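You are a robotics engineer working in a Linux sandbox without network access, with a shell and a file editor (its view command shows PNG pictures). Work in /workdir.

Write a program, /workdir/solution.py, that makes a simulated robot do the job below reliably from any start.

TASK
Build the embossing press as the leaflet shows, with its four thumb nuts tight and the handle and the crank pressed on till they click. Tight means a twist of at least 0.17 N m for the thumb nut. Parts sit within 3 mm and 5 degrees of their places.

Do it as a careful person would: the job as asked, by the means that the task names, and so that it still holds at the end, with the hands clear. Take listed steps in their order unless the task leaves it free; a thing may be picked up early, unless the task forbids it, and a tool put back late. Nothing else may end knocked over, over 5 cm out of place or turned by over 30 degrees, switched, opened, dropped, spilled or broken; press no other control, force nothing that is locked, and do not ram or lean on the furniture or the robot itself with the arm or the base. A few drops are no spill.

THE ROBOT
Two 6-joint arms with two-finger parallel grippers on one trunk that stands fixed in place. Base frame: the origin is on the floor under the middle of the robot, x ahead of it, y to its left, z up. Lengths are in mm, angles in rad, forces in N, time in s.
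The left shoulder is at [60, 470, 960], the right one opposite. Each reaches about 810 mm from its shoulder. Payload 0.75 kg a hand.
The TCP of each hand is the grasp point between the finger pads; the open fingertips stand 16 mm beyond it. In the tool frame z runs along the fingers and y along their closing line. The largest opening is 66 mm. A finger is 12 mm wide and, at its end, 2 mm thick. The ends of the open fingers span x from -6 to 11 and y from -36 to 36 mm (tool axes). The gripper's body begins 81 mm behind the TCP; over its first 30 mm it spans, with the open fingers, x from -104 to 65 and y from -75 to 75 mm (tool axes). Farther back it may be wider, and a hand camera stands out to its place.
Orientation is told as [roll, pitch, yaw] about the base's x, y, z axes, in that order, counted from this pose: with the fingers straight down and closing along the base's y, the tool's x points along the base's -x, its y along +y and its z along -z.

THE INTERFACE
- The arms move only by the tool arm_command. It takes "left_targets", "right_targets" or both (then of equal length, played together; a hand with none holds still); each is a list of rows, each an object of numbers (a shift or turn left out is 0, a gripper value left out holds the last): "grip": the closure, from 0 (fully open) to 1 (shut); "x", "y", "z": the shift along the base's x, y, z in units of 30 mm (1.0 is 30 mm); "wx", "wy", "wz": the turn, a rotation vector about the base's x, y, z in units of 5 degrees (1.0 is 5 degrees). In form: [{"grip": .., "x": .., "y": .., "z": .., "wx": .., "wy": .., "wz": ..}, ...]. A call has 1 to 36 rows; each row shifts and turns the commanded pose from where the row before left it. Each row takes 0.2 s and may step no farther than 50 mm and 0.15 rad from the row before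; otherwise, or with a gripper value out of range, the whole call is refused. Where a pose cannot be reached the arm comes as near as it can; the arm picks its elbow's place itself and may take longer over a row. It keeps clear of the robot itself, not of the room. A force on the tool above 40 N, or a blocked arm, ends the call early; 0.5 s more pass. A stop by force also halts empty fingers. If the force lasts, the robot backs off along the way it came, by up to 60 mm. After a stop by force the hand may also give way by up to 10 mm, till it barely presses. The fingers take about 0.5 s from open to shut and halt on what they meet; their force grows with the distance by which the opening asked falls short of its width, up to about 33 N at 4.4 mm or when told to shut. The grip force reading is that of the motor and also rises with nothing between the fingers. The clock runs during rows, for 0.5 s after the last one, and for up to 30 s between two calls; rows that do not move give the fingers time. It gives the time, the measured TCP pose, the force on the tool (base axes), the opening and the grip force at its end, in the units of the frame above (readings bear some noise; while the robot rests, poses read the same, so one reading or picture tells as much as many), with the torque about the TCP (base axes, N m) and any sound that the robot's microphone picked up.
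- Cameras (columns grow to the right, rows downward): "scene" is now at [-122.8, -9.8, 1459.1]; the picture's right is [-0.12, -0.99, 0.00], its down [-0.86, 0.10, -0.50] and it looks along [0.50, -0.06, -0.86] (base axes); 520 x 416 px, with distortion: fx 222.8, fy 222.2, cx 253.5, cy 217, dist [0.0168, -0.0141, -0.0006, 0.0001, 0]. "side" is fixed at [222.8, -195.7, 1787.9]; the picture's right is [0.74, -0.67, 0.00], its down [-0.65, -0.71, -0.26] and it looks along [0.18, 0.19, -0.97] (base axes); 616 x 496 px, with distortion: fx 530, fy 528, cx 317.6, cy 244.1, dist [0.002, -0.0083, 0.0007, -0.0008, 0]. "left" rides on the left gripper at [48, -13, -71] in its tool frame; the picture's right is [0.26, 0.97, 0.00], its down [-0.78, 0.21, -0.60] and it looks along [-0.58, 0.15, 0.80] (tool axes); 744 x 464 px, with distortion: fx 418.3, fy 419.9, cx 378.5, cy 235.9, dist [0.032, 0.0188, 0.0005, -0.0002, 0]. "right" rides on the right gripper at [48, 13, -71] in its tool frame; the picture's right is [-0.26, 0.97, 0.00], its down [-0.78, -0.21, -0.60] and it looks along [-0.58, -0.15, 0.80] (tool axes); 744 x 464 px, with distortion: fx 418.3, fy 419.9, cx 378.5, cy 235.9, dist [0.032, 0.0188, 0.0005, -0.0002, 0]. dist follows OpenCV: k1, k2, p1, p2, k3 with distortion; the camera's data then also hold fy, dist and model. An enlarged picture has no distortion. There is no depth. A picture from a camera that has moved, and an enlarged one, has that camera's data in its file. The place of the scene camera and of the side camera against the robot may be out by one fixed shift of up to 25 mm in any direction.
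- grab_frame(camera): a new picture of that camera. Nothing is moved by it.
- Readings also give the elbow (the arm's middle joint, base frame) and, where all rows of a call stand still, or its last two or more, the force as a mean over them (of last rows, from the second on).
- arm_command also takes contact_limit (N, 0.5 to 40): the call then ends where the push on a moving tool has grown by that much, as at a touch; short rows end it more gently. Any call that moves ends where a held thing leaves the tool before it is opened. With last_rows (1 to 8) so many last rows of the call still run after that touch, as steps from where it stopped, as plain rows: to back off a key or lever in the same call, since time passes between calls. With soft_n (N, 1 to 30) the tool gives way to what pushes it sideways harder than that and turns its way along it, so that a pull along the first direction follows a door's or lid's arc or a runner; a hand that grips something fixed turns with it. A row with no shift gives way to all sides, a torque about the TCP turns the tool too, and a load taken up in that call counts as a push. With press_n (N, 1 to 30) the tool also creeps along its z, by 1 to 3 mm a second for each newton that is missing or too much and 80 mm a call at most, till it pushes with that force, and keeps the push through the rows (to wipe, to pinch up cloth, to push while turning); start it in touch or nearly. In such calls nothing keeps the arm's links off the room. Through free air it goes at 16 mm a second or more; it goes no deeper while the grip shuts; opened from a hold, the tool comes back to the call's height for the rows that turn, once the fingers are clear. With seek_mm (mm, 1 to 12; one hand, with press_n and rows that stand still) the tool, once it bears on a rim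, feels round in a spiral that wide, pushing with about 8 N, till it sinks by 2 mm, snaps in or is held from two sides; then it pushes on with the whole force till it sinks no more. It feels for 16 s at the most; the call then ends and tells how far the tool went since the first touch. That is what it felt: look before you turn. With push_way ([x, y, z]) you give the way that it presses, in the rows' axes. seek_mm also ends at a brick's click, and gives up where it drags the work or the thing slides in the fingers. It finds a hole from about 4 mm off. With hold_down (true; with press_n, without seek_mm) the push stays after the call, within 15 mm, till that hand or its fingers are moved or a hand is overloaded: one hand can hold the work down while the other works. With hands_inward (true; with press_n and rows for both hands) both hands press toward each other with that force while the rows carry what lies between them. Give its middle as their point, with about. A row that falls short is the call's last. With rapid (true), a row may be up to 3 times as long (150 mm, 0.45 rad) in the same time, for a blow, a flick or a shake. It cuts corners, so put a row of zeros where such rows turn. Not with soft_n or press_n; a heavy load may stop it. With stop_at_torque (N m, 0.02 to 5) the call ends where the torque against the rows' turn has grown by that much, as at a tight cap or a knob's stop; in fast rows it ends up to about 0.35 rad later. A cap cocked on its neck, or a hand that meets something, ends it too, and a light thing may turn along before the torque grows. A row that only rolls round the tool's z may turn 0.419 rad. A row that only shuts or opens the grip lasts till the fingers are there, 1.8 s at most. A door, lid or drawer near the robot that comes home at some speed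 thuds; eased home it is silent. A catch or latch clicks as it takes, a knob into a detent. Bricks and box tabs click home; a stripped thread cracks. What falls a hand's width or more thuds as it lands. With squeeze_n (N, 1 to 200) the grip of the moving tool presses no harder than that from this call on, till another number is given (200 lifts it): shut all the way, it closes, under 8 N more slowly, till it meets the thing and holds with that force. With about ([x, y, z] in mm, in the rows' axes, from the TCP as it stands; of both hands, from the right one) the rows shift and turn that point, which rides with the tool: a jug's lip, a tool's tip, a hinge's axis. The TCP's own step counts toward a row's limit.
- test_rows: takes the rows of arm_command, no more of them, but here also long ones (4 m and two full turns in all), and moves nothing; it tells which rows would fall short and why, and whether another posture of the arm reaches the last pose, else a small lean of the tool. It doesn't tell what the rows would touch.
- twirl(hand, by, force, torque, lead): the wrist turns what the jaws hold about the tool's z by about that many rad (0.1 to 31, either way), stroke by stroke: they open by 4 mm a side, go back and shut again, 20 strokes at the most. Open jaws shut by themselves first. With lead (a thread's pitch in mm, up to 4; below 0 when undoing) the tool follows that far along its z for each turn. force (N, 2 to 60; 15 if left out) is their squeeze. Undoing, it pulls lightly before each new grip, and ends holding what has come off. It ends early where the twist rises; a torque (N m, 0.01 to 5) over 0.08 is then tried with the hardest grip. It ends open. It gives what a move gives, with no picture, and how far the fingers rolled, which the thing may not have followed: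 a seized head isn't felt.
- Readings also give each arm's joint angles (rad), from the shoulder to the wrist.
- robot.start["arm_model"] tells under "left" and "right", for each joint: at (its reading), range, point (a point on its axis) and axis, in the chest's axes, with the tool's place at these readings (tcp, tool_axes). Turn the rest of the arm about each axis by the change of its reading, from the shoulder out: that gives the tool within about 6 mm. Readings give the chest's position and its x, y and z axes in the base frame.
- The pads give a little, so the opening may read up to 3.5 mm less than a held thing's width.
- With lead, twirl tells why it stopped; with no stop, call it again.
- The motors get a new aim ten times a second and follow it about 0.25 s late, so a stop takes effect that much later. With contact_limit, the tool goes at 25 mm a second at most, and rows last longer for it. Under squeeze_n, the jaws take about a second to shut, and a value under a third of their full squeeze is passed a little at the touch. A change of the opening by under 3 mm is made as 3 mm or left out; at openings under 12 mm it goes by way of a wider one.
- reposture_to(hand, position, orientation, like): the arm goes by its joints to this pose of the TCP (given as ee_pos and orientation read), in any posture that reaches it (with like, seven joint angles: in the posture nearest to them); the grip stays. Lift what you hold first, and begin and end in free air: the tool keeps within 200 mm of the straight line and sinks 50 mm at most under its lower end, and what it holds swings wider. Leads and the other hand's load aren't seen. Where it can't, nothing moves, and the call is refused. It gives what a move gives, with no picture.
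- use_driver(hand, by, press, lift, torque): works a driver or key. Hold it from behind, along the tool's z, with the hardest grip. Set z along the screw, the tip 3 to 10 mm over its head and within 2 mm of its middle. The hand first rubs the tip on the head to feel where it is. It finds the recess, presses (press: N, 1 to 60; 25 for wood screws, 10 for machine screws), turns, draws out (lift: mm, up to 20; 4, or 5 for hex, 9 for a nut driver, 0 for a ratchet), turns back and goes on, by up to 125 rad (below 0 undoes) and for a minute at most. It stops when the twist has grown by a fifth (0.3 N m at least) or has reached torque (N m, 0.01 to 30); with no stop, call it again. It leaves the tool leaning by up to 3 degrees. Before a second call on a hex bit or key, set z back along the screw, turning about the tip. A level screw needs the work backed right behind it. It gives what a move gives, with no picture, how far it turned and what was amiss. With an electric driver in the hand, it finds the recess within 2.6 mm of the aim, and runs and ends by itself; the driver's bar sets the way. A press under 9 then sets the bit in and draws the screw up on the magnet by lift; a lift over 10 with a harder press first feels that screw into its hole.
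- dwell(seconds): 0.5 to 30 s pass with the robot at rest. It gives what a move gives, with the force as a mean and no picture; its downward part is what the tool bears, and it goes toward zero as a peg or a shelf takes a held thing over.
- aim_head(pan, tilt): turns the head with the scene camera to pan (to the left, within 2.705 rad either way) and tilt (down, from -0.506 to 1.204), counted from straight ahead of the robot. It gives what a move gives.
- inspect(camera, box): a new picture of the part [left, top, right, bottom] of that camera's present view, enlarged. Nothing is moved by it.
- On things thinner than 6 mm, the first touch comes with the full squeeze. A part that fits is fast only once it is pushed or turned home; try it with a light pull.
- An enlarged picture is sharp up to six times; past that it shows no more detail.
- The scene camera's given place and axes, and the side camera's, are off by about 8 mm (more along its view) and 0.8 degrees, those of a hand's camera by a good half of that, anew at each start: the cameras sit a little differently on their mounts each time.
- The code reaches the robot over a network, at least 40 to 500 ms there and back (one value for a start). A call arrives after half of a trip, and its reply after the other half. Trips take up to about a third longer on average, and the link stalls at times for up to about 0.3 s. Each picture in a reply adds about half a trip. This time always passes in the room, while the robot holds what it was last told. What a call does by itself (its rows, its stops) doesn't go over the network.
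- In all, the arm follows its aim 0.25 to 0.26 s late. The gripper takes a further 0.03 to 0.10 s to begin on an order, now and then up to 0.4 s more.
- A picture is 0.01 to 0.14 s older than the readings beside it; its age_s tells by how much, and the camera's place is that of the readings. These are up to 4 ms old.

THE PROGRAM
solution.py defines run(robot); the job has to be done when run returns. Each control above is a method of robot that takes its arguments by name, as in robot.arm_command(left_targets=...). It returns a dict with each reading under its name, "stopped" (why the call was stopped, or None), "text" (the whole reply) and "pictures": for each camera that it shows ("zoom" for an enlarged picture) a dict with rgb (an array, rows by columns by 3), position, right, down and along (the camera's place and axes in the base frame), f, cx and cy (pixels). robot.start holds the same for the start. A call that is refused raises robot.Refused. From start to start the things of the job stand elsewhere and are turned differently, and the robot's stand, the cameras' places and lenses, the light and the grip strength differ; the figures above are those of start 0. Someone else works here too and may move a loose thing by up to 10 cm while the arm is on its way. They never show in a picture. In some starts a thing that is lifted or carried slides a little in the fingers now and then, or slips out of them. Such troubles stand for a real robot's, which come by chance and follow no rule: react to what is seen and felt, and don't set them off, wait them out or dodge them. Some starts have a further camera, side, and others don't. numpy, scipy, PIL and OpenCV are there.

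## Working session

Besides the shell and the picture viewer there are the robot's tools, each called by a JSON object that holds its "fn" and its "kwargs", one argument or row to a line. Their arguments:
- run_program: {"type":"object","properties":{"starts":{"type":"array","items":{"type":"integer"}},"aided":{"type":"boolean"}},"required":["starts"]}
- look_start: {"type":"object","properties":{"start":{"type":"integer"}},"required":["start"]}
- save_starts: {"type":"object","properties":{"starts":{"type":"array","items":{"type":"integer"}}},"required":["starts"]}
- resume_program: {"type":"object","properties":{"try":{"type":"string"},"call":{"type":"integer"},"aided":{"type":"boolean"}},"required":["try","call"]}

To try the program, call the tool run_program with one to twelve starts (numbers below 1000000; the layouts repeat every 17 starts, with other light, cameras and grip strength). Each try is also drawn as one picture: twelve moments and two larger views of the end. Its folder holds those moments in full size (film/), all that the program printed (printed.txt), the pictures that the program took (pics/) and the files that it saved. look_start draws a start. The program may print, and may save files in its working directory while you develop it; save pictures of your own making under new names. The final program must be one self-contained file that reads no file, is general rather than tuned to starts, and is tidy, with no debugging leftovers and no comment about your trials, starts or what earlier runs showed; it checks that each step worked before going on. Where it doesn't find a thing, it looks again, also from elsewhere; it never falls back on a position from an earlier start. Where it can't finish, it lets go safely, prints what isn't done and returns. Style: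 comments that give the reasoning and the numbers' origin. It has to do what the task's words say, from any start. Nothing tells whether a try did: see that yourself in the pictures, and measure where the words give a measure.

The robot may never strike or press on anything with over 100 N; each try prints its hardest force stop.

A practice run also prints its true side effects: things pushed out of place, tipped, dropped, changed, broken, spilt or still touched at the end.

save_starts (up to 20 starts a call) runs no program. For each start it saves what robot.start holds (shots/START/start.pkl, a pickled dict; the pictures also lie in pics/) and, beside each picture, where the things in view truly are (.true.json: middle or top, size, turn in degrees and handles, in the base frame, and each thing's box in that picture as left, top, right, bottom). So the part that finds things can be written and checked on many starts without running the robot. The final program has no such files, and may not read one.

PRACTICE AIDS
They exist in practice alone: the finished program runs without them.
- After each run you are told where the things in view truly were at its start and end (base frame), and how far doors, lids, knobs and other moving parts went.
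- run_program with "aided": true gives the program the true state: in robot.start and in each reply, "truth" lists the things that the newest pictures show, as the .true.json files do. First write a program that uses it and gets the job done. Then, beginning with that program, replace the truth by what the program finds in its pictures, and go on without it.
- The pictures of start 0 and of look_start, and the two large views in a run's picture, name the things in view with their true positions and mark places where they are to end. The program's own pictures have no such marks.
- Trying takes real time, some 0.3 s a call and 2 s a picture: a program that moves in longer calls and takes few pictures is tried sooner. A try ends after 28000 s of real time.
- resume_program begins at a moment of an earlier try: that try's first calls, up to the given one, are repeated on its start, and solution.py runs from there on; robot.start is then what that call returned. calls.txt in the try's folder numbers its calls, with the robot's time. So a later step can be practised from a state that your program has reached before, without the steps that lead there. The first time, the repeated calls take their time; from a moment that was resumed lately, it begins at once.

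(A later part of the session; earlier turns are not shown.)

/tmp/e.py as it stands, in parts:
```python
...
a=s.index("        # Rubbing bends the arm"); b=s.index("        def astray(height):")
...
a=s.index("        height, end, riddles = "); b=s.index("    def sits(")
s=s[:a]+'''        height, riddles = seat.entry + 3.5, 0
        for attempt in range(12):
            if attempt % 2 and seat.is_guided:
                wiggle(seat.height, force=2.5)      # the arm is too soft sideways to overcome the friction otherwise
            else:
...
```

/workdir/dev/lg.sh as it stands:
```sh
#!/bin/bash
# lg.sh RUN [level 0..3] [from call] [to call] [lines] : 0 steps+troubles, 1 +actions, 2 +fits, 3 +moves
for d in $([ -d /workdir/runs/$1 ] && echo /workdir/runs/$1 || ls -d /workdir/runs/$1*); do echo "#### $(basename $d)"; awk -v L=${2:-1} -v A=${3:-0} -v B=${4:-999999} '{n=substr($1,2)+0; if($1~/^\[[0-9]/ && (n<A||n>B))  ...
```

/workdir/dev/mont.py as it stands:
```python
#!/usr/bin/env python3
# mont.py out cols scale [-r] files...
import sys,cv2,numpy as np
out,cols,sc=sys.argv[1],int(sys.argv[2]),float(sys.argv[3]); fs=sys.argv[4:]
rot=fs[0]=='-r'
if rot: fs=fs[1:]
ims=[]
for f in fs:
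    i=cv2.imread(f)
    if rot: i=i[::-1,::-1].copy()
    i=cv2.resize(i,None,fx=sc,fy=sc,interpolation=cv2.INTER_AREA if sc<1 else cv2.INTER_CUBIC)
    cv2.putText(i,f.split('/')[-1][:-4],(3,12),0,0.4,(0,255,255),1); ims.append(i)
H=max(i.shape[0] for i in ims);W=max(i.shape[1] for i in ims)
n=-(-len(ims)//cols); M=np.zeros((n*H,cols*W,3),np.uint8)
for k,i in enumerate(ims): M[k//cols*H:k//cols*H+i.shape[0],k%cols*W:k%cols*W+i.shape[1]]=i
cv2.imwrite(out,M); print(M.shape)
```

{"fn": "run_program", "kwargs": {
  "starts": [39,41,42,44,51,60]
}}

```text
start 39: the program ran to its end; ended at 2338 s after 1385 calls; force stops 0; side effects: none; picture: runs/058_start39/film.png
truly, at the start (base frame, mm): press base middle [394.0, -17.0, 795.0], turned -8.0 degrees; side frame middle [550.0, 349.0, 782.0], turned -91.0 degrees; side frame middle [549.0, 291.0, 782.0], turned -91.0 degrees; bronze bearing block middle [464.0, 352.0, 760.0], turned -91.0 degrees; bronze bearing block middle [462.0, 290.0, 760.0], turned -91.0 degrees; bronze bearing block middle [451.0, 225.0, 760.0], turned -146.0 degrees; bronze bearing block middle [465.0, 93.0, 754.0], turned -102.0 degrees; pressure pad middle [394.0, 343.0, 751.0], turned -162.0 degrees; pressure pad middle [397.0, 292.0, 751.0], turned -91.0 degrees; plain steel roller middle [579.0, -353.0, 762.0], turned -1.0 degrees; ribbed brass roller middle [523.0, -343.0, 762.0], turned -1.0 degrees; feed plate middle [350.0, -284.0, 766.0], turned -91.0 degrees; feed plate middle [308.0, -407.0, 764.0], turned 57.0 degrees; gear guard middle [547.0, 227.0, 784.0], turned -91.0 degrees; top bridge middle [443.0, -346.0, 759.0], turned -91.0 degrees; thumb nut middle [336.0, 355.0, 753.0], turned -91.0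 degrees
truly, at the end (base frame, mm): press base middle [345.0, 24.0, 795.0], turned -117.0 degrees; side frame middle [371.0, 76.0, 792.0], turned -117.0 degrees; side frame middle [311.0, -43.0, 792.0], turned -117.0 degrees; bronze bearing block middle [311.0, -43.0, 776.0], turned 64.0 degrees; bronze bearing block middle [370.0, 77.0, 804.0], turned 63.0 degrees; bronze bearing block middle [371.0, 77.0, 776.0], turned 63.0 degrees; bronze bearing block middle [310.0, -43.0, 804.0], turned -117.0 degrees; pressure pad middle [310.0, -42.0, 823.0], turned 63.0 degrees; pressure pad middle [371.0, 76.0, 823.0], turned 63.0 degrees; plain steel roller middle [339.0, 14.0, 784.0], turned -27.0 degrees; ribbed brass roller middle [342.0, 22.0, 812.0], turned 153.0 degrees; feed plate middle [306.0, 34.0, 776.0], turned -117.0 degrees; feed plate middle [376.0, -1.0, 776.0], turned -117.0 degrees; gear guard middle [380.0, 94.0, 794.0], turned -116.0 degrees; top bridge middle [341.0, 16.0, 833.0], turned 63.0 degrees; thumb nut middle [347.0, 87.0, 844.0], turned 152.0 degrees
built

start 41: the program ran to its end; ended at 2548 s after 1427 calls; force stops 0; side effects: none; picture: runs/058_start41/film.png
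truly, at the start (base frame, mm): press base middle [458.0, -17.0, 795.0], turned 39.0 degrees; side frame middle [607.0, 334.0, 782.0], turned -90.0 degrees; side frame middle [607.0, 276.0, 782.0], turned -90.0 degrees; bronze bearing block middle [521.0, 335.0, 760.0], turned -90.0 degrees; bronze bearing block middle [510.0, 261.0, 760.0], turned -135.0 degrees; bronze bearing block middle [521.0, 211.0, 760.0], turned -90.0 degrees; bronze bearing block middle [521.0, 149.0, 760.0], turned -90.0 degrees; pressure pad middle [455.0, 335.0, 751.0], turned -90.0 degrees; pressure pad middle [455.0, 273.0, 751.0], turned -90.0 degrees; plain steel roller middle [630.0, -314.0, 762.0], turned 1.0 degrees; ribbed brass roller middle [574.0, -306.0, 762.0], turned 1.0 degrees; feed plate middle [400.0, -252.0, 766.0], turned -89.0 degrees; feed plate middle [379.0, -391.0, 764.0], turned 159.0 degrees; gear guard middle [607.0, 212.0, 784.0], turned -90.0 degrees; top bridge middle [495.0, -312.0, 759.0], turned -89.0 degrees; thumb nut middle [398.0, 314.0, 753.0], turned 96.0 degrees
truly, at the end (base frame, mm): press base middle [388.0, 6.0, 795.0], turned -111.0 degrees; side frame middle [409.0, 59.0, 792.0], turned 68.0 degrees; side frame middle [360.0, -64.0, 792.0], turned -111.0 degrees; bronze bearing block middle [360.0, -65.0, 776.0], turned -111.0 degrees; bronze bearing block middle [409.0, 60.0, 776.0], turned 68.0 degrees; bronze bearing block middle [409.0, 60.0, 804.0], turned 68.0 degrees; bronze bearing block middle [359.0, -64.0, 804.0], turned -112.0 degrees; pressure pad middle [410.0, 60.0, 823.0], turned 68.0 degrees; pressure pad middle [360.0, -64.0, 823.0], turned -112.0 degrees; plain steel roller middle [383.0, -5.0, 784.0], turned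 158.0 degrees; ribbed brass roller middle [386.0, 2.0, 812.0], turned -22.0 degrees; feed plate middle [348.0, 12.0, 776.0], turned -111.0 degrees; feed plate middle [421.0, -17.0, 776.0], turned 69.0 degrees; gear guard middle [417.0, 79.0, 794.0], turned -111.0 degrees; top bridge middle [384.0, -3.0, 833.0], turned 69.0 degrees; thumb nut middle [385.0, 69.0, 844.0], turned -17.0 degrees
built

start 42: the program ran to its end; ended at 2559 s after 1466 calls; force stops 0; side effects: none; picture: runs/058_start42/film.png
truly, at the start (base frame, mm): press base middle [480.0, -20.0, 795.0], turned -90.0 degrees; side frame middle [553.0, 342.0, 782.0], turned -90.0 degrees; side frame middle [553.0, 284.0, 782.0], turned -90.0 degrees; bronze bearing block middle [451.0, 353.0, 760.0], turned -33.0 degrees; bronze bearing block middle [457.0, 298.0, 760.0], turned 160.0 degrees; bronze bearing block middle [467.0, 219.0, 760.0], turned -90.0 degrees; bronze bearing block middle [375.0, 19.0, 754.0], turned 99.0 degrees; pressure pad middle [401.0, 343.0, 751.0], turned -90.0 degrees; pressure pad middle [401.0, 281.0, 751.0], turned -90.0 degrees; plain steel roller middle [577.0, -345.0, 762.0], turned -1.0 degrees; ribbed brass roller middle [522.0, -334.0, 762.0], turned -1.0 degrees; feed plate middle [349.0, -273.0, 766.0], turned -91.0 degrees; feed plate middle [282.0, -413.0, 760.0], turned 77.0 degrees; gear guard middle [553.0, 220.0, 784.0], turned -90.0 degrees; top bridge middle [442.0, -336.0, 759.0], turned -91.0 degrees; thumb nut middle [339.0, 343.0, 753.0], turned -90.0 degrees
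truly, at the end (base frame, mm): press base middle [366.0, -15.0, 795.0], turned -126.0 degrees; side frame middle [321.0, -76.0, 792.0], turned -126.0 degrees; side frame middle [400.0, 31.0, 792.0], turned -126.0 degrees; bronze bearing block middle [400.0, 32.0, 804.0], turned 54.0 degrees; bronze bearing block middle [321.0, -76.0, 776.0], turned -127.0 degrees; bronze bearing block middle [321.0, -76.0, 804.0], turned -126.0 degrees; bronze bearing block middle [401.0, 31.0, 776.0], turned 54.0 degrees; pressure pad middle [400.0, 32.0, 823.0], turned -126.0 degrees; pressure pad middle [321.0, -76.0, 823.0], turned 54.0 degrees; plain steel roller middle [359.0, -26.0, 784.0], turned -36.0 degrees; ribbed brass roller middle [363.0, -18.0, 812.0], turned -36.0 degrees; feed plate middle [329.0, 1.0, 776.0], turned -126.0 degrees; feed plate middle [392.0, -45.0, 776.0], turned 53.0 degrees; gear guard middle [412.0, 48.0, 794.0], turned -126.0 degrees; top bridge middle [360.0, -23.0, 833.0], turned 54.0 degrees; thumb nut middle [300.0, -60.0, 844.0], turned -112.0 degrees
built

start 44: the program ran to its end; ended at 2831 s after 1490 calls; force stops 0; side effects: none; picture: runs/058_start44/film.png
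truly, at the start (base frame, mm): press base middle [440.0, -60.0, 795.0], turned 71.0 degrees; side frame middle [553.0, 342.0, 782.0], turned -90.0 degrees; side frame middle [553.0, 284.0, 782.0], turned -90.0 degrees; bronze bearing block middle [467.0, 343.0, 760.0], turned -90.0 degrees; bronze bearing block middle [467.0, 281.0, 760.0], turned -90.0 degrees; bronze bearing block middle [467.0, 219.0, 760.0], turned -90.0 degrees; bronze bearing block middle [467.0, 157.0, 760.0], turned -90.0 degrees; pressure pad middle [401.0, 343.0, 751.0], turned -90.0 degrees; pressure pad middle [401.0, 281.0, 751.0], turned -90.0 degrees; plain steel roller middle [573.0, -329.0, 762.0], turned 4.0 degrees; ribbed brass roller middle [517.0, -323.0, 762.0], turned 4.0 degrees; feed plate middle [307.0, -344.0, 764.0], turned 45.0 degrees; feed plate middle [410.0, -486.0, 764.0], turned -108.0 degrees; gear guard middle [553.0, 220.0, 784.0], turned -90.0 degrees; top bridge middle [438.0, -333.0, 759.0], turned -86.0 degrees; thumb nut middle [333.0, 361.0, 753.0], turned -38.0 degrees
truly, at the end (base frame, mm): press base middle [358.0, -6.0, 795.0], turned -120.0 degrees; side frame middle [320.0, -71.0, 792.0], turned -120.0 degrees; side frame middle [386.0, 44.0, 792.0], turned 60.0 degrees; bronze bearing block middle [387.0, 44.0, 776.0], turned 60.0 degrees; bronze bearing block middle [320.0, -72.0, 776.0], turned -120.0 degrees; bronze bearing block middle [319.0, -72.0, 804.0], turned 60.0 degrees; bronze bearing block middle [386.0, 45.0, 804.0], turned 60.0 degrees; pressure pad middle [386.0, 45.0, 823.0], turned 60.0 degrees; pressure pad middle [320.0, -71.0, 823.0], turned -120.0 degrees; plain steel roller middle [352.0, -17.0, 784.0], turned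 -30.0 degrees; ribbed brass roller middle [355.0, -9.0, 812.0], turned -30.0 degrees; feed plate middle [319.0, 6.0, 776.0], turned 60.0 degrees; feed plate middle [387.0, -33.0, 776.0], turned 60.0 degrees; gear guard middle [396.0, 62.0, 794.0], turned -120.0 degrees; top bridge middle [353.0, -15.0, 833.0], turned 60.0 degrees; thumb nut middle [364.0, 56.0, 844.0], turned -154.0 degrees
built

start 51: the program ran to its end; ended at 3504 s after 1968 calls; force stops 0; side effects: none; picture: runs/058_start51/film.png
truly, at the start (base frame, mm): press base middle [516.0, -57.0, 795.0], turned -13.0 degrees; side frame middle [603.0, 342.0, 782.0], turned -90.0 degrees; side frame middle [603.0, 284.0, 782.0], turned -90.0 degrees; bronze bearing block middle [533.0, 343.0, 760.0], turned -126.0 degrees; bronze bearing block middle [517.0, 281.0, 760.0], turned -90.0 degrees; bronze bearing block middle [517.0, 219.0, 760.0], turned -90.0 degrees; bronze bearing block middle [432.0, 60.0, 754.0], turned 80.0 degrees; pressure pad middle [451.0, 343.0, 751.0], turned -90.0 degrees; pressure pad middle [451.0, 281.0, 751.0], turned -90.0 degrees; plain steel roller middle [626.0, -335.0, 762.0], turned 0.0 degrees; ribbed brass roller middle [570.0, -326.0, 762.0], turned 0.0 degrees; feed plate middle [397.0, -268.0, 766.0], turned -90.0 degrees; feed plate middle [343.0, -406.0, 764.0], turned -4.0 degrees; gear guard middle [603.0, 220.0, 784.0], turned -90.0 degrees; top bridge middle [491.0, -330.0, 759.0], turned -90.0 degrees; thumb nut middle [389.0, 343.0, 753.0], turned -90.0 degrees
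truly, at the end (base frame, mm): press base middle [443.0, -6.0, 795.0], turned -129.0 degrees; side frame middle [479.0, 39.0, 792.0], turned -129.0 degrees; side frame middle [395.0, -64.0, 792.0], turned -129.0 degrees; bronze bearing block middle [394.0, -63.0, 804.0], turned -129.0 degrees; bronze bearing block middle [479.0, 40.0, 804.0], turned -129.0 degrees; bronze bearing block middle [479.0, 40.0, 776.0], turned -129.0 degrees; bronze bearing block middle [395.0, -64.0, 776.0], turned -129.0 degrees; pressure pad middle [478.0, 39.0, 823.0], turned -129.0 degrees; pressure pad middle [395.0, -63.0, 823.0], turned 51.0 degrees; plain steel roller middle [435.0, -15.0, 784.0], turned -39.0 degrees; ribbed brass roller middle [438.0, -9.0, 812.0], turned 141.0 degrees; feed plate middle [467.0, -37.0, 776.0], turned 51.0 degrees; feed plate middle [407.0, 11.0, 776.0], turned -129.0 degrees; gear guard middle [493.0, 55.0, 794.0], turned -129.0 degrees; top bridge middle [437.0, -13.0, 833.0], turned -129.0 degrees; thumb nut middle [416.0, -80.0, 844.0], turned -30.0 degrees
built

start 60: the program ran to its end; ended at 3326 s after 1810 calls; force stops 0; side effects: none; picture: runs/058_start60/film.png
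truly, at the start (base frame, mm): press base middle [476.0, -101.0, 795.0], turned -95.0 degrees; side frame middle [553.0, 292.0, 782.0], turned -90.0 degrees; side frame middle [553.0, 234.0, 782.0], turned -90.0 degrees; bronze bearing block middle [455.0, 288.0, 760.0], turned -7.0 degrees; bronze bearing block middle [467.0, 231.0, 760.0], turned -90.0 degrees; bronze bearing block middle [467.0, 169.0, 760.0], turned -90.0 degrees; bronze bearing block middle [415.0, 38.0, 754.0], turned -93.0 degrees; pressure pad middle [401.0, 293.0, 751.0], turned -90.0 degrees; pressure pad middle [401.0, 231.0, 751.0], turned -90.0 degrees; plain steel roller middle [576.0, -385.0, 762.0], turned 0.0 degrees; ribbed brass roller middle [520.0, -376.0, 762.0], turned 0.0 degrees; feed plate middle [317.0, -328.0, 764.0], turned 1.0 degrees; feed plate middle [347.0, -442.0, 766.0], turned -90.0 degrees; gear guard middle [553.0, 170.0, 784.0], turned -90.0 degrees; top bridge middle [441.0, -380.0, 759.0], turned -90.0 degrees; thumb nut middle [339.0, 293.0, 753.0], turned -90.0 degrees
truly, at the end (base frame, mm): press base middle [385.0, -91.0, 795.0], turned -125.0 degrees; side frame middle [417.0, -44.0, 792.0], turned -125.0 degrees; side frame middle [341.0, -153.0, 792.0], turned -125.0 degrees; bronze bearing block middle [342.0, -153.0, 776.0], turned 55.0 degrees; bronze bearing block middle [418.0, -43.0, 804.0], turned 55.0 degrees; bronze bearing block middle [341.0, -153.0, 804.0], turned -125.0 degrees; bronze bearing block middle [418.0, -44.0, 776.0], turned -125.0 degrees; pressure pad middle [341.0, -153.0, 823.0], turned 55.0 degrees; pressure pad middle [418.0, -43.0, 823.0], turned 55.0 degrees; plain steel roller middle [377.0, -101.0, 784.0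], turned -35.0 degrees; ribbed brass roller middle [382.0, -94.0, 812.0], turned 145.0 degrees; feed plate middle [412.0, -122.0, 776.0], turned 55.0 degrees; feed plate middle [348.0, -76.0, 776.0], turned 55.0 degrees; gear guard middle [430.0, -27.0, 794.0], turned -125.0 degrees; top bridge middle [379.0, -99.0, 833.0], turned 55.0 degrees; thumb nut middle [396.0, -30.0, 844.0], turned -77.0 degrees
FAILED the handle the handle is nowhere to be seen
```

```bash
cd /workdir && dev/lg.sh 058 0 0 9999 70 | grep -v "STEP\|OFF\|OOR\|heard: snap" | cut -c1-130
```

```text
#### 058_start39
[91 184s] !! stopped in row 7 (right hand): the held thing left the tool @ set_base>drag>play>send>call
[125 240s] !! the frame isn't where it should be @ mount>fetch>take>close_on>lose
[168 303s] !! the frame isn't where it should be @ mount>fetch>take>close_on>lose
[1381 2328s] == DONE cpu 165
#### 058_start41
[861 1471s] !! the nut isn't where it should be @ mount>fetch>take>close_on>lose
[1344 2394s] !! the fingers missed the handle @ snap_on>mount>fetch>take>close_on
[1423 2534s] == DONE cpu 190
#### 058_start42
[39 94s] !! the block isn't where it should be @ clear_bench>fetch>take>close_on>lose
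[1460 2545s] == DONE cpu 168
#### 058_start44
[120 251s] !! the frame isn't where it should be @ mount>fetch>take>close_on>lose
[127 262s] !! the frame isn't where it should be @ mount>fetch>take>close_on>lose
[1485 2824s] == DONE cpu 169
#### 058_start51
[112 240s] !! stopped in row 7 (right hand): the held thing left the tool @ set_base>drag>play>send>call
[121 255s] !! the right arm has left its way @ set_base>find_lost>refind>park>travel>follow>keep_to
[136 283s] !! stopped in row 4 (right hand): the held thing left the tool @ set_base>drag>play>send>call
[282 539s] !! the fingers missed the block @ mount>fetch>take>close_on
[294 563s] !! the block isn't where it should be @ mount>fetch>take>close_on>lose
[1862 3294s] !! the handle isn't where it should be @ snap_on>mount>fetch>take>close_on>lose
[1876 3325s] !! the handle isn't where it should be @ snap_on>mount>fetch>take>close_on>lose
[1964 3497s] == DONE cpu 195
#### 058_start60
[1380 2196s] !! the handle isn't where it should be @ snap_on>mount>fetch>take>close_on>lose
[1427 2298s] !! the handle is nowhere to be seen @ snap_on>mount>find_lost>refind>hunt
[1472 2414s] !! the handle is nowhere to be seen @ snap_on>mount>find_lost>refind>hunt
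[1524 2556s] !! the handle isn't where it should be @ snap_on>mount>fetch>take>close_on>lose
[1585 2699s] !! the fingers missed the handle @ snap_on>mount>fetch>take>close_on
[1647 2870s] !! the fingers missed the handle @ snap_on>mount>fetch>take>close_on
[1706 3026s] !! the handle is nowhere to be seen @ snap_on>mount>find_lost>refind>hunt
[1754 3172s] !! the handle is nowhere to be seen @ snap_on>mount>find_lost>refind>hunt
[1806 3319s] !! the handle is nowhere to be seen @ snap_on>mount>find_lost>refind>hunt
[1806 3319s] == FAILED the handle is nowhere to be seen
```

```bash
cd /workdir && dev/lg.sh 058_start60 2 1360 1430 70 | cut -c1-170
```

```text
#### 058_start60
[1361 2163s] fit r base q 0.94 n 109 d [-0.3 -1 -2.3 -0.3 0.3 -0.1]
[1361 2163s] fit r crank q 0.81 n 105 d [-0.5 0 -0.3 0.3 0.1 -0.2]
[1372 2175s] ! heard: snap
[1378 2186s] == STEP 26 snap_on handle cpu 147
[1378 2186s] take handle22 left lean 33 sw 0 at [571.1 68.1 748.5] room 0.9
[1380 2196s] fit l handle q 0.30 n 144 d [9.2 4 -11.4 -0.2 -1.8 -0.5]
[1380 2196s] fit l handle q 0.36 n 145 d [-1.3 6.7 -2.8 7.8 0.4 16.4]
[1380 2196s] !! the handle isn't where it should be @ snap_on>mount>fetch>take>close_on>lose
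[1382 2198s] refind base0 [385.1 -96.6 794.7]
[1385 2207s] fit s base q 0.86 n 117 d [-2 0.8 -0.3 -0 0 0.1]
[1385 2207s] found [383.3 -96 794.6] up [-0 0 1]
[1385 2207s] refind handle22 [571.2 68.2 748.5]
[1386 2207s] fit s handle q 0.36 n 124 d [-0.1 1.4 -0.3 -0.1 0.4 -0]
[1387 2207s] search handle ['1.56@[437 48]', '1.57@[431 48]', '1.57@[430 48]', '1.48@[452 49]', '1.52@[520 52]']
[1389 2212s] fit l handle q 0.32 n 120 d [-2.5 2 -2.9 0.3 0.3 0]
[1393 2216s] search handle ['1.58@[333 44]', '1.58@[333 44]', '1.58@[333 44]', '1.57@[333 44]', '1.21@[280 164]']
[1393 2216s] search handle ['1.52@[333 44]', '0.88@[282 163]', '0.88@[282 163]']
[1395 2222s] fit l handle q 0.42 n 140 d [1.2 2.3 -1.5 0.2 0 0.1]
[1407 2242s] search handle ['1.04@[520 83]', '1.10@[566 78]', '1.17@[519 74]']
[1409 2247s] fit l handle q 0.37 n 158 d [0.9 12.3 -6.3 1.1 1.1 2.4]
[1415 2256s] search handle ['0.94@[281 -128]', '1.03@[308 -165]']
[1415 2256s] search handle ['0.97@[292 -178]', '0.97@[292 -178]', '0.98@[302 -182]']
[1427 2298s] !! the handle is nowhere to be seen @ snap_on>mount>find_lost>refind>hunt
[1429 2300s] refind base0 [383.3 -96 794.6]
```

View /workdir/runs/058_start60/film.png

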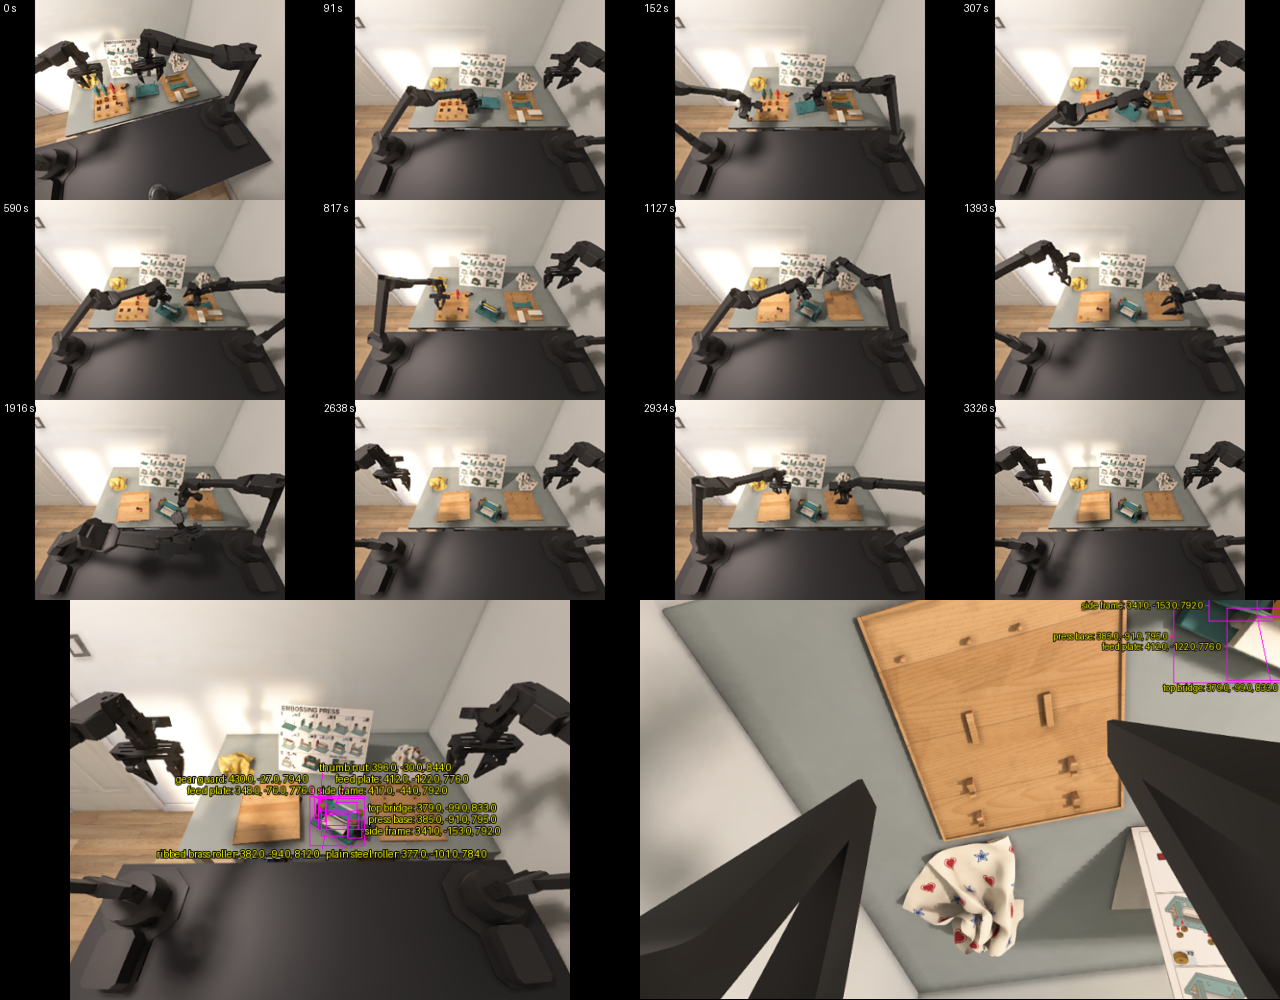

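```bash
cd /workdir && grep -n "handle" runs/058_start60/log.txt 2>/dev/null | head -8 | cut -c1-200; ls runs/058_start60 | head -50 | tr '\n' ' '; ls runs/058_start60/pics | awk -F_ '$1>=1375 && $1<=1430' | tr '\n' ' '; cat dev/pic.sh
```

```text
27:[22 24s]    search handle ['1.47@[578.  66.]', '1.48@[582.  67.]']
2976:[1378 2186s] == STEP 26 snap_on handle cpu 147
2978:[1378 2186s]  take handle22 left lean 33 sw 0 at [571.1  68.1 748.5] room 0.9
2980:[1380 2196s]    fit l handle q 0.30 n 144 d [  9.2   4.  -11.4  -0.2  -1.8  -0.5] sd [3.  1.5 3.  1.  1.4 0.9] 0.1s
2981:[1380 2196s]    fit l handle q 0.36 n 145 d [-1.3  6.7 -2.8  7.8  0.4 16.4] sd [5.8 5.2 4.2 6.1 6.2 8.1] 0.1s
2982:[1380 2196s] !! TROUBLE the handle isn't where it should be @ snap_on>mount>fetch>take>close_on>lose
2991:[1385 2207s]  refind handle22 [571.2  68.2 748.5]
2992:[1386 2207s]    fit s handle q 0.36 n 124 d [-0.1  1.4 -0.3 -0.1  0.4 -0. ] sd [2.7 0.8 2.7 1.  1.3 0.9] 0.0s
calls.txt film film.png log.txt o pics printed.txt replies.pkl solution.py state1047.pkl state1147.pkl state115.pkl state1212.pkl state1296.pkl state1378.pkl state1380.pkl state1427.pkl state1472.pkl state1524.pkl state1585.pkl state1647.pkl state1706.pkl state1754.pkl state1806.pkl state184.pkl state22.pkl state233.pkl state279.pkl state324.pkl state36.pkl state365.pkl state413.pkl state456.pkl state494.pkl state527.pkl state55.pkl state571.pkl state616.pkl state657.pkl state693.pkl state728.pkl state755.pkl state860.pkl state901.pkl state994.pkl 1382_zoom.json 1382_zoom.png 1385_zoom.json 1385_zoom.png 1391_zoom.json 1391_zoom.png 1395_zoom.json 1395_zoom.png 1396_zoom.json 1396_zoom.png 1399_zoom.json 1399_zoom.png 1400_zoom.json 1400_zoom.png 1402_zoom.json 1402_zoom.png 1403_zoom.json 1403_zoom.png 1407_zoom.json 1407_zoom.png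 1408_zoom.json 1408_zoom.png 1414_zoom.json 1414_zoom.png 1415_zoom.json 1415_zoom.png 1417_zoom.json 1417_zoom.png 1428_zoom.json 1428_zoom.png #!/bin/bash
# pic.sh RUN cols scale call... : montage of the pictures taken at those calls -> v/a.png
d=$(ls -d /workdir/runs/$1 /workdir/runs/$1* 2>/dev/null|head -1); c=$2; s=$3; shift 3
python - $d $c $s "$@" <<'P'
import sys,glob,os,subprocess
d=sys.argv[1]; calls=[int(l.split()[0]) for l in open(d+'/calls.txt') if 'inspect' in l or 'grab_frame' in l]
fs=sorted([f for f in glob.glob(d+'/pics/*.png') if not os.path.basename(f).startswith('000')],key=lambda f:int(os.path.basename(f).split('_')[0]))
m=dict(zip(calls[::-1],fs[::-1]))
subprocess.run(['python','/workdir/dev/mont.py','/workdir/v/a.png',sys.argv[2],sys.argv[3]]+[m[int(c)] for c in sys.argv[4:]])
P
```

```bash
cd /workdir && grep -n "inspect\|grab_frame" runs/058_start60/calls.txt | awk -F'[: ]+' '($2<=24)||($2>=1378 && $2<=1427)' | cut -c1-70 | tr '\n' ';' | cut -c1-1800; sed -n 1,45p runs/058_start60/log.txt | cut -c1-200 | grep "search\|OFF\|take"
```

```text
4:4 5.2 s inspect;6:6 6.9 s inspect;12:12 16.7 s inspect;14:14 18.2 s inspect;18:18 24.2 s grab_frame;19:19 24.4 s inspect;20:20 24.6 s inspect;21:21 24.8 s inspect;22:22 25.0 s inspect;24:24 43.4 s inspect;1380:1380 2195.8 s inspect;1385:1385 2206.8 s inspect;1386:1386 2207.1 s inspect;1387:1387 2207.3 s inspect;1389:1389 2211.7 s inspect;1391:1391 2216.2 s inspect;1392:1392 2216.4 s inspect;1393:1393 2216.6 s inspect;1395:1395 2222.3 s inspect;1397:1397 2226.4 s inspect;1399:1399 2229.4 s inspect;1401:1401 2232.3 s inspect;1403:1403 2235.4 s inspect;1405:1405 2238.9 s inspect;1407:1407 2241.8 s inspect;1409:1409 2246.7 s inspect;1412:1412 2255.6 s inspect;1413:1413 2256.4 s inspect;1414:1414 2256.6 s inspect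;1415:1415 2256.8 s inspect;1417:1417 2278.8 s inspect;1419:1419 2282.7 s inspect;1421:1421 2287.0 s inspect;1423:1423 2290.7 s inspect;1425:1425 2294.3 s inspect;1427:1427 2298.1 s inspect;
[22 24s]    search base ['1.52@[ 477. -111.]', '1.26@[ 478. -111.]', '1.13@[ 475. -105.]']
[22 24s]    search tray ['1.64@[452. 201.]', '0.62@[567. 204.]']
[22 24s]    search tray ['1.31@[452. 196.]']
[22 24s]    search tray ['1.55@[ 458. -380.]']
[22 24s]    search frame ['1.48@[547. 279.]', '1.42@[548. 221.]', '1.52@[553. 281.]', '1.44@[554. 223.]', '1.42@[548. 221.]', '1.48@[547. 279.]']
[22 24s]    search frame ['0.71@[ 425. -350.]', '0.67@[ 436. -411.]', '0.70@[ 433. -411.]', '0.67@[ 436. -411.]', '0.73@[ 427. -355.]']
[22 24s]    search guard ['1.69@[549. 157.]', '1.69@[549. 157.]', '1.69@[549. 157.]', '1.71@[555. 158.]']
[22 24s]    search bridge ['1.67@[ 442. -395.]', '1.67@[ 442. -395.]', '1.67@[ 442. -395.]']
[22 24s]    search feed plate ['0.87@[491. 504.]', '0.82@[775. 506.]', '0.81@[775. 506.]']
[22 24s]    search feed plate ['1.70@[ 349. -458.]', '1.70@[ 349. -458.]', '1.81@[ 319. -344.]', '1.83@[ 323. -348.]', '1.70@[ 349. -458.]', '1.00@[ 673. -558.]']
[22 24s]    search brass roller ['1.34@[ 522. -394.]', '1.34@[ 522. -394.]', '1.34@[ 522. -394.]', '1.34@[ 522. -394.]']
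[22 24s]    search steel roller ['0.60@[497. 519.]', '0.69@[711. 276.]', '0.55@[390. 481.]', '0.66@[597. 372.]', '0.64@[617. 106.]']
[22 24s]    search steel roller ['1.23@[ 578. -393.]', '1.24@[ 582. -396.]', '0.83@[ 704. -543.]', '0.96@[ 664. -558.]', '0.90@[ 825. -635.]']
[22 24s]    search crank ['1.44@[418. 140.]', '1.44@[418. 140.]']
[22 24s]    search block ['1.32@[413.  23.]', '1.60@[464. 155.]', '1.62@[463. 217.]', '1.69@[451. 274.]', '1.69@[451. 274.]', '1.60@[464. 155.]', '1.61@[463. 217.]', '1.32@[413.  23.]']
[22 24s]    search nut ['1.52@[335. 278.]', '1.55@[336. 154.]', '1.53@[335.  66.]', '1.57@[324. 219.]', '1.00@[783. 440.]', '0.75@[697. 329.]']
[22 24s]    search handle ['1.47@[578.  66.]', '1.48@[582.  67.]']
[22 24s]    search pad ['1.30@[396. 278.]', '1.34@[397. 216.]']
```

```bash
cd /workdir && ls runs/058_start60/pics | wc -l; ls runs/058_start60/pics | head -12 | tr '\n' ' '; ls runs/058_start60/pics | sort -n | tail -4; dev/pic.sh 058_start60 3 0.6 1380 1387 1391 1392 1397 1407
```

```text
1084
000_left.json 000_left.png 000_right.json 000_right.png 000_scene.json 000_scene.png 000_side.json 000_side.png 005_zoom.json 005_zoom.png 007_zoom.json 007_zoom.png 1879_zoom.json
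1879_zoom.png
1881_zoom.json
1881_zoom.png
(554, 1338, 3)
```

View /workdir/v/a.png

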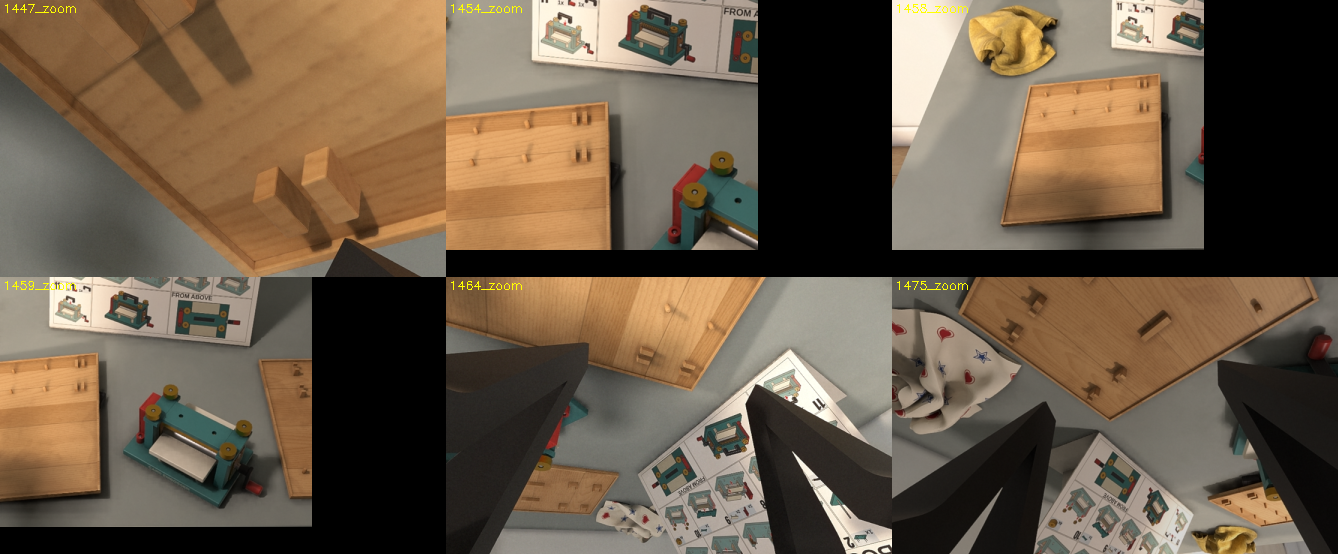

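```bash
cd /workdir && dev/pic.sh 058_start60 3 0.6 19 1389 1409 1412 1417 1395
```

```text
(554, 1338, 3)
```

View /workdir/v/a.png

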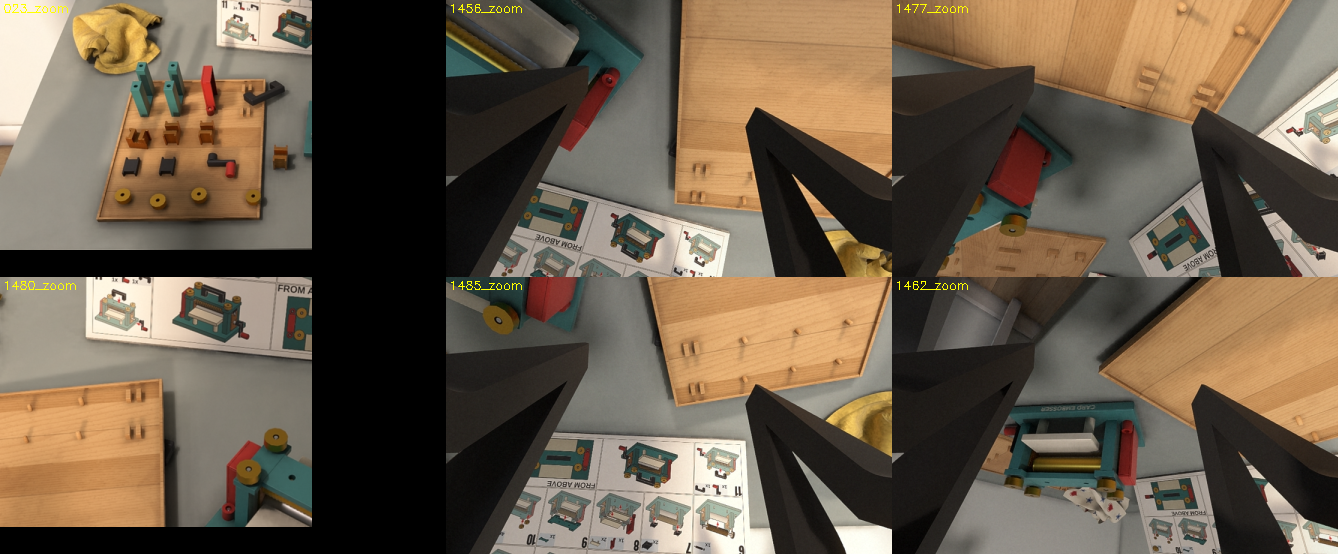

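```bash
cd /workdir && ls runs/058_start60/film; python - <<'EOF'
import cv2,glob,numpy as np
fs=sorted(glob.glob('/workdir/runs/058_start60/film/*.png'))
ims=[]
for f in fs:
    im=cv2.imread(f)
    if im.shape[1]!=520 and im.shape[1]!=1040: print(f,im.shape); continue
    s=im.shape[1]//520
    c=im[170*s:280*s,150*s:330*s]; c=cv2.resize(c,(432,264),interpolation=cv2.INTER_CUBIC)
    cv2.putText(c,f.split('/')[-1],(3,14),0,0.5,(0,255,255),1); ims.append(c)
ims=ims[1:10]
cv2.imwrite('/workdir/v/a.png',np.vstack([np.hstack(ims[i:i+3]) for i in (0,3,6)]))
EOF
grep "STEP" runs/058_start60/log.txt | cut -c1-50 | tr '\n' ';'
```

```text
00_0s.png
01_91s.png
02_152s.png
03_307s.png
04_590s.png
05_817s.png
06_1127s.png
07_1393s.png
08_1916s.png
09_2638s.png
10_2934s.png
11_3326s.png
/workdir/runs/058_start60/film/00_0s.png (400, 640, 3)
/workdir/runs/058_start60/film/01_91s.png (400, 640, 3)
/workdir/runs/058_start60/film/02_152s.png (400, 640, 3)
/workdir/runs/058_start60/film/03_307s.png (400, 640, 3)
/workdir/runs/058_start60/film/04_590s.png (400, 640, 3)
/workdir/runs/058_start60/film/05_817s.png (400, 640, 3)
/workdir/runs/058_start60/film/06_1127s.png (400, 640, 3)
/workdir/runs/058_start60/film/07_1393s.png (400, 640, 3)
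/workdir/runs/058_start60/film/08_1916s.png (400, 640, 3)
/workdir/runs/058_start60/film/09_2638s.png (400, 640, 3)
/workdir/runs/058_start60/film/10_2934s.png (400, 640, 3)
/workdir/runs/058_start60/film/11_3326s.png (400, 640, 3)
[22 24s] == STEP 0 calibrate None cpu 16;[36 76s] == STEP 1 clear_bench None cpu 17;[55 110s] == STEP 2 set_base None cpu 19;[115 198s] == STEP 3 mount frame cpu 24;[184 280s] == STEP 4 mount frame cpu 27;[233 354s] == STEP 5 mount block cpu 30;[279 413s] == STEP 6 mount block cpu 34;[324 482s] == STEP 7 mount steel roller cpu 37;[365 542s] == STEP 8 mount block cpu 47;[413 616s] == STEP 9 mount block cpu 53;[456 676s] == STEP 10 mount brass roller cpu 56;[494 732s] == STEP 11 mount pad cpu 65;[527 789s] == STEP 12 mount pad cpu 71;[571 862s] == STEP 13 mount guard cpu 76;[616 926s] == STEP 14 mount feed plate cpu 79;[657 994s] == STEP 15 mount feed plate cpu 92;[693 1040s] == STEP 16 mount bridge cpu 97;[728 1090s] == STEP 17 mount nut cpu 103;[755 1136s] == STEP 18 screw_down nut cpu 106;[860 1310s] == STEP 19 mount nut cpu 110;[901 1381s] == STEP 20 screw_down nut cpu 113;[994 1550s] == STEP 21 mount nut cpu 118;[1047 1627s] == STEP 22 screw_down nut cpu 123;[1147 1798s] == STEP 23 mount nut cpu 127;[1212 1886s] == STEP 24 screw_down nut cpu 133;[1296 2041s] == STEP 25 snap_on crank cpu 137;[1378 2186s] == STEP 26 snap_on handle cpu 147;Traceback (most recent call last):
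  File "<stdin>", line 11, in <module>
    return _nx.concatenate(arrs, 1, dtype=dtype, casting=casting)
           ~~~~~~~~~~~~~~~^^^^^^^^^^^^^^^^^^^^^^^^^^^^^^^^^^^^^^^
ValueError: need at least one array to concatenate
```

View /workdir/v/a.png

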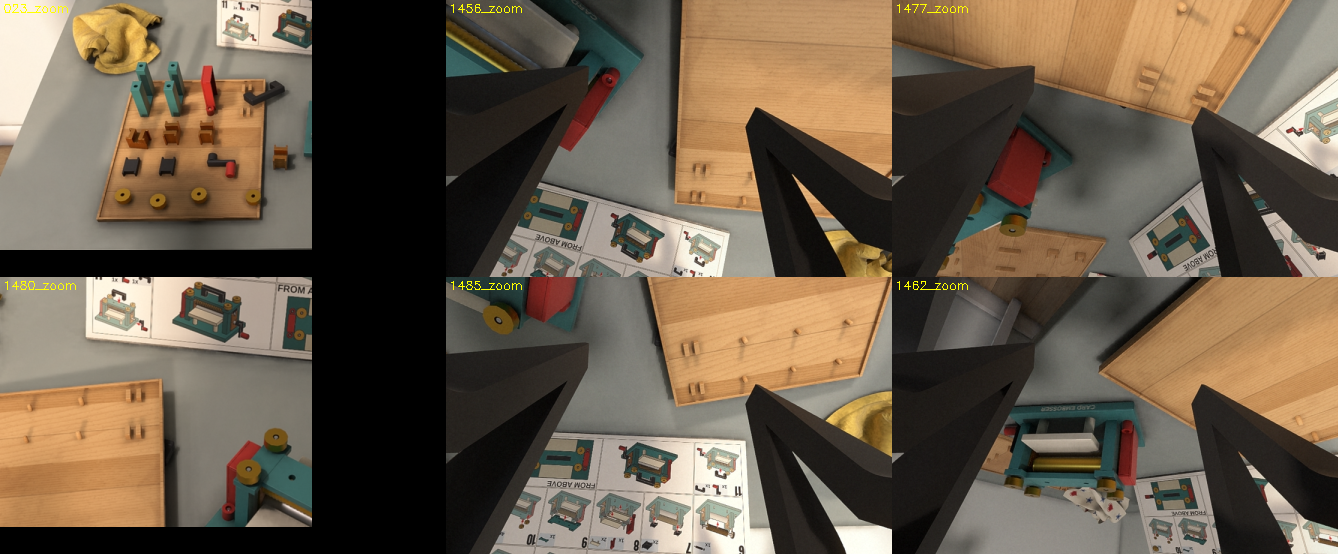

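```bash
cd /workdir && python - <<'EOF'
import cv2,glob,numpy as np
fs=sorted(glob.glob('/workdir/runs/058_start60/film/*.png'))
ims=[]
for f in fs:
    im=cv2.imread(f)
    c=im[165:255,220:370]; c=cv2.resize(c,(400,240),interpolation=cv2.INTER_CUBIC)
    cv2.putText(c,f.split('/')[-1],(3,14),0,0.5,(0,255,255),1); ims.append(c)
ims=ims[1:10]
cv2.imwrite('/workdir/v/a.png',np.vstack([np.hstack(ims[i:i+3]) for i in (0,3,6)]))
EOF
```

```text
(no output)
```

View /workdir/v/a.png

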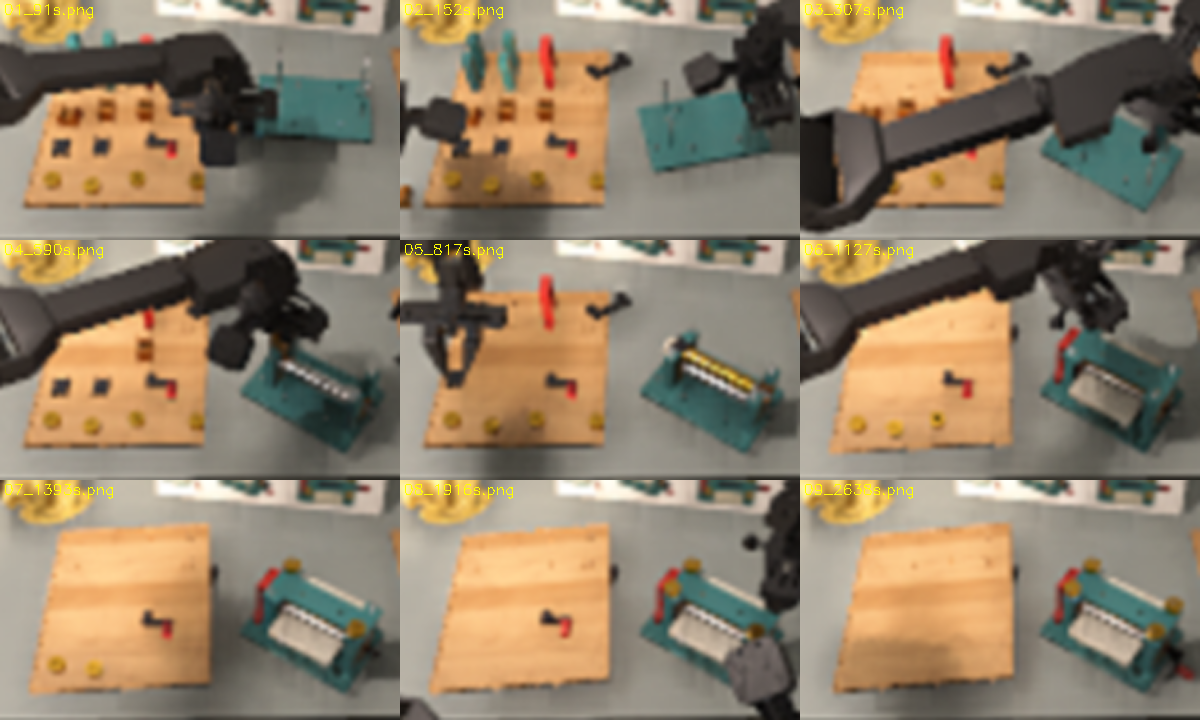

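```bash
cd /workdir && dev/lg.sh 058_start60 3 571 590 40 | cut -c1-170; grep "inspect" runs/058_start60/calls.txt | awk '$1>=530 && $1<=740{printf $1" "}'; dev/lg.sh 058_start60 2 728 740 12 | cut -c1-170
```

```text
#### 058_start60
[571 862s] fit r base q 0.72 n 86 d [-0.1 -0.2 -0 -0 -0 -0.1]
[571 862s] fit l base q 0.74 n 103 d [-0.6 0 -0.2 0 0 -0]
[571 862s] fit r frame q 0.95 n 149 d [-0 0.2 0 0 -0 0]
[571 862s] fit r frame q 0.95 n 161 d [0.2 0.1 0 -0 -0 0]
[571 862s] fit l frame q 0.91 n 81 d [0.1 0.4 -0.4 0 0 0.1]
[571 862s] fit r pad q 0.93 n 110 d [0.7 0.6 0.3 0.1 0.1 0.3]
[571 862s] fit l pad q 0.85 n 91 d [0.1 -0.2 0.2 -0.1 -0.1 -0.5]
[571 862s] study True rel [-0.3 0.5 0.4] h 0.4 tilt 0.1 yaw -0.2 F[2 -11 -1] w65.9
[571 862s] == STEP 13 mount guard cpu 76
[571 862s] take guard7 left lean 18 sw 0 at [555.3 166.6 778] room 19.0
[574 880s] mv l 40 free [2.2 -2.2 3.7 -0.4 -0.2 -0.4] F[1 -0 3] w65.9 tw -0.02
[575 880s] fit l guard q 0.84 n 91 d [-5.6 -1.3 3.1 -0.4 0.2 -0.2]
[576 882s] mv l 4 free [0.8 0.2 -0 -0.1 0 0.2] F[1 -0 1] w55.1 tw -0.03
[577 884s] mv l 8 free [0.5 0.7 1.1 -0.1 -0.1 0] F[-4 3 2] w55.1 tw -0.00
[578 885s] mv l 1 free [0.6 0.8 0.8 -0.1 -0.1 0] F[-5 3 1] w55.1 tw -0.05
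[579 886s] mv l 1 free [0.5 -0.1 0.1 -0 -0.1 0.1] F[-2 2 1] w55.1 tw 0.02
[580 888s] shut want 41.0 F[-4 3 2] w43.2 miss [0.5 -0.2 0.1 -0 -0.2 -0]
[581 890s] mv l 7 [-1 -0.2 -3.2 0 0.2 -0.2] F[1 0 -3] w43.2 tw -0.00
[582 890s] fit l guard q 0.84 n 138 d [0.2 -0.6 2.4 -0.1 -0.1 -0.3]
[582 890s] insert left lean 18
[583 892s] mv l 10 free [-4.9 -2.6 1.3 0.1 0 -0.4] F[-5 6 -2] w43.2 tw -0.01
[584 897s] mv r 16 free [0.5 -0.3 3.8 0.1 -0.4 0.3] F[-7 -3 1] w65.9 tw -0.01
[586 897s] fit r base q 0.80 n 167 d [-1.3 -0.6 -0.4 -0.1 0.1 0.1]
[586 897s] fit l base q 0.87 n 119 d [0.9 -0 -1.7 0 0.1 0.2]
[586 897s] fit r frame q 0.92 n 146 d [-0.2 -0.4 -0.1 0 0 -0.2]
[586 897s] fit l frame q 0.83 n 93 d [-0.2 0.2 -0.2 -0 -0.1 -0]
[586 897s] fit r frame q 0.91 n 26 d [-0.1 0.5 -0.5 0 -0.1 -0.1]
[586 897s] fit r guard q 0.89 n 213 d [0 0 -0.4 0.1 0.1 -0]
[586 897s] fit l guard q 0.84 n 136 d [0 -0.1 0.1 -0.1 -0.1 -0]
[586 897s] study True rel [4.6 -3.2 111.8] h 111.8 tilt 0.1 yaw -0.6 F[-6 7 -1] w43.2
[587 899s] mv l 3 free [2.3 1.1 -1.3 -0.1 -0.1 0.1] F[1 -1 1] w43.2 tw -0.01
[588 900s] mv l 1 free [2.3 1.5 1.7 0.1 -0.1 0.2] F[-2 3 -2] w43.2 tw -0.03
[589 901s] mv l 1 free [0.8 0.6 -0.5 0 0.2 -0] F[6 -7 0] w43.2 tw -0.01
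[590 902s] mv l 4 free [0.9 0.8 -2.9 0.3 0.3 0.1] F[7 -9 0] w43.2 tw 0.02
530 536 541 542 551 552 559 560 563 564 570 571 575 582 585 586 599 600 604 605 608 609 615 616 618 624 628 629 637 638 645 646 649 650 656 657 659 666 669 670 678 679 681 682 685 686 692 693 695 700 704 705 707 708 716 717 720 721 727 728 730 736 740 #### 058_start60
[728 1090s] fit r guard q 0.83 n 30 d [-0 0.1 0 0 0 -0]
[728 1090s] fit l guard q 0.67 n 96 d [0.1 -0.1 0.1 0 -0 0]
[728 1090s] fit l bridge q 0.89 n 444 d [-0.9 0.5 -0 -0.1 -0.1 0.1]
[728 1090s] fit r bridge q 0.96 n 222 d [-0.2 -0.5 -0.1 -0 0 -0]
[728 1090s] study True rel [0.6 -0.9 -0.2] h -0.2 tilt 0.2 yaw 0.1 F[4 5 -1] w65.9
[728 1090s] == STEP 17 mount nut cpu 103
[728 1090s] take nut20 left lean 5 sw 0 at [331.6 77.2 753.3] room 1.9
[730 1096s] fit l nut q 0.62 n 128 d [1.7 -1.4 1 0 4.6 7.9]
[730 1096s] fit l nut q 0.88 n 118 d [-0.8 -2.7 1.1 -9 25.1 1.9]
[734 1106s] shut want 23.6 F[-2 4 3] w24.0 miss [-0.3 -0 -0.3 -0.2 0.1 -0.9]
[736 1108s] fit l nut q 0.92 n 124 d [0.5 0.5 -0.8 0.8 0.6 0.2]
[736 1108s] insert left lean 22
```

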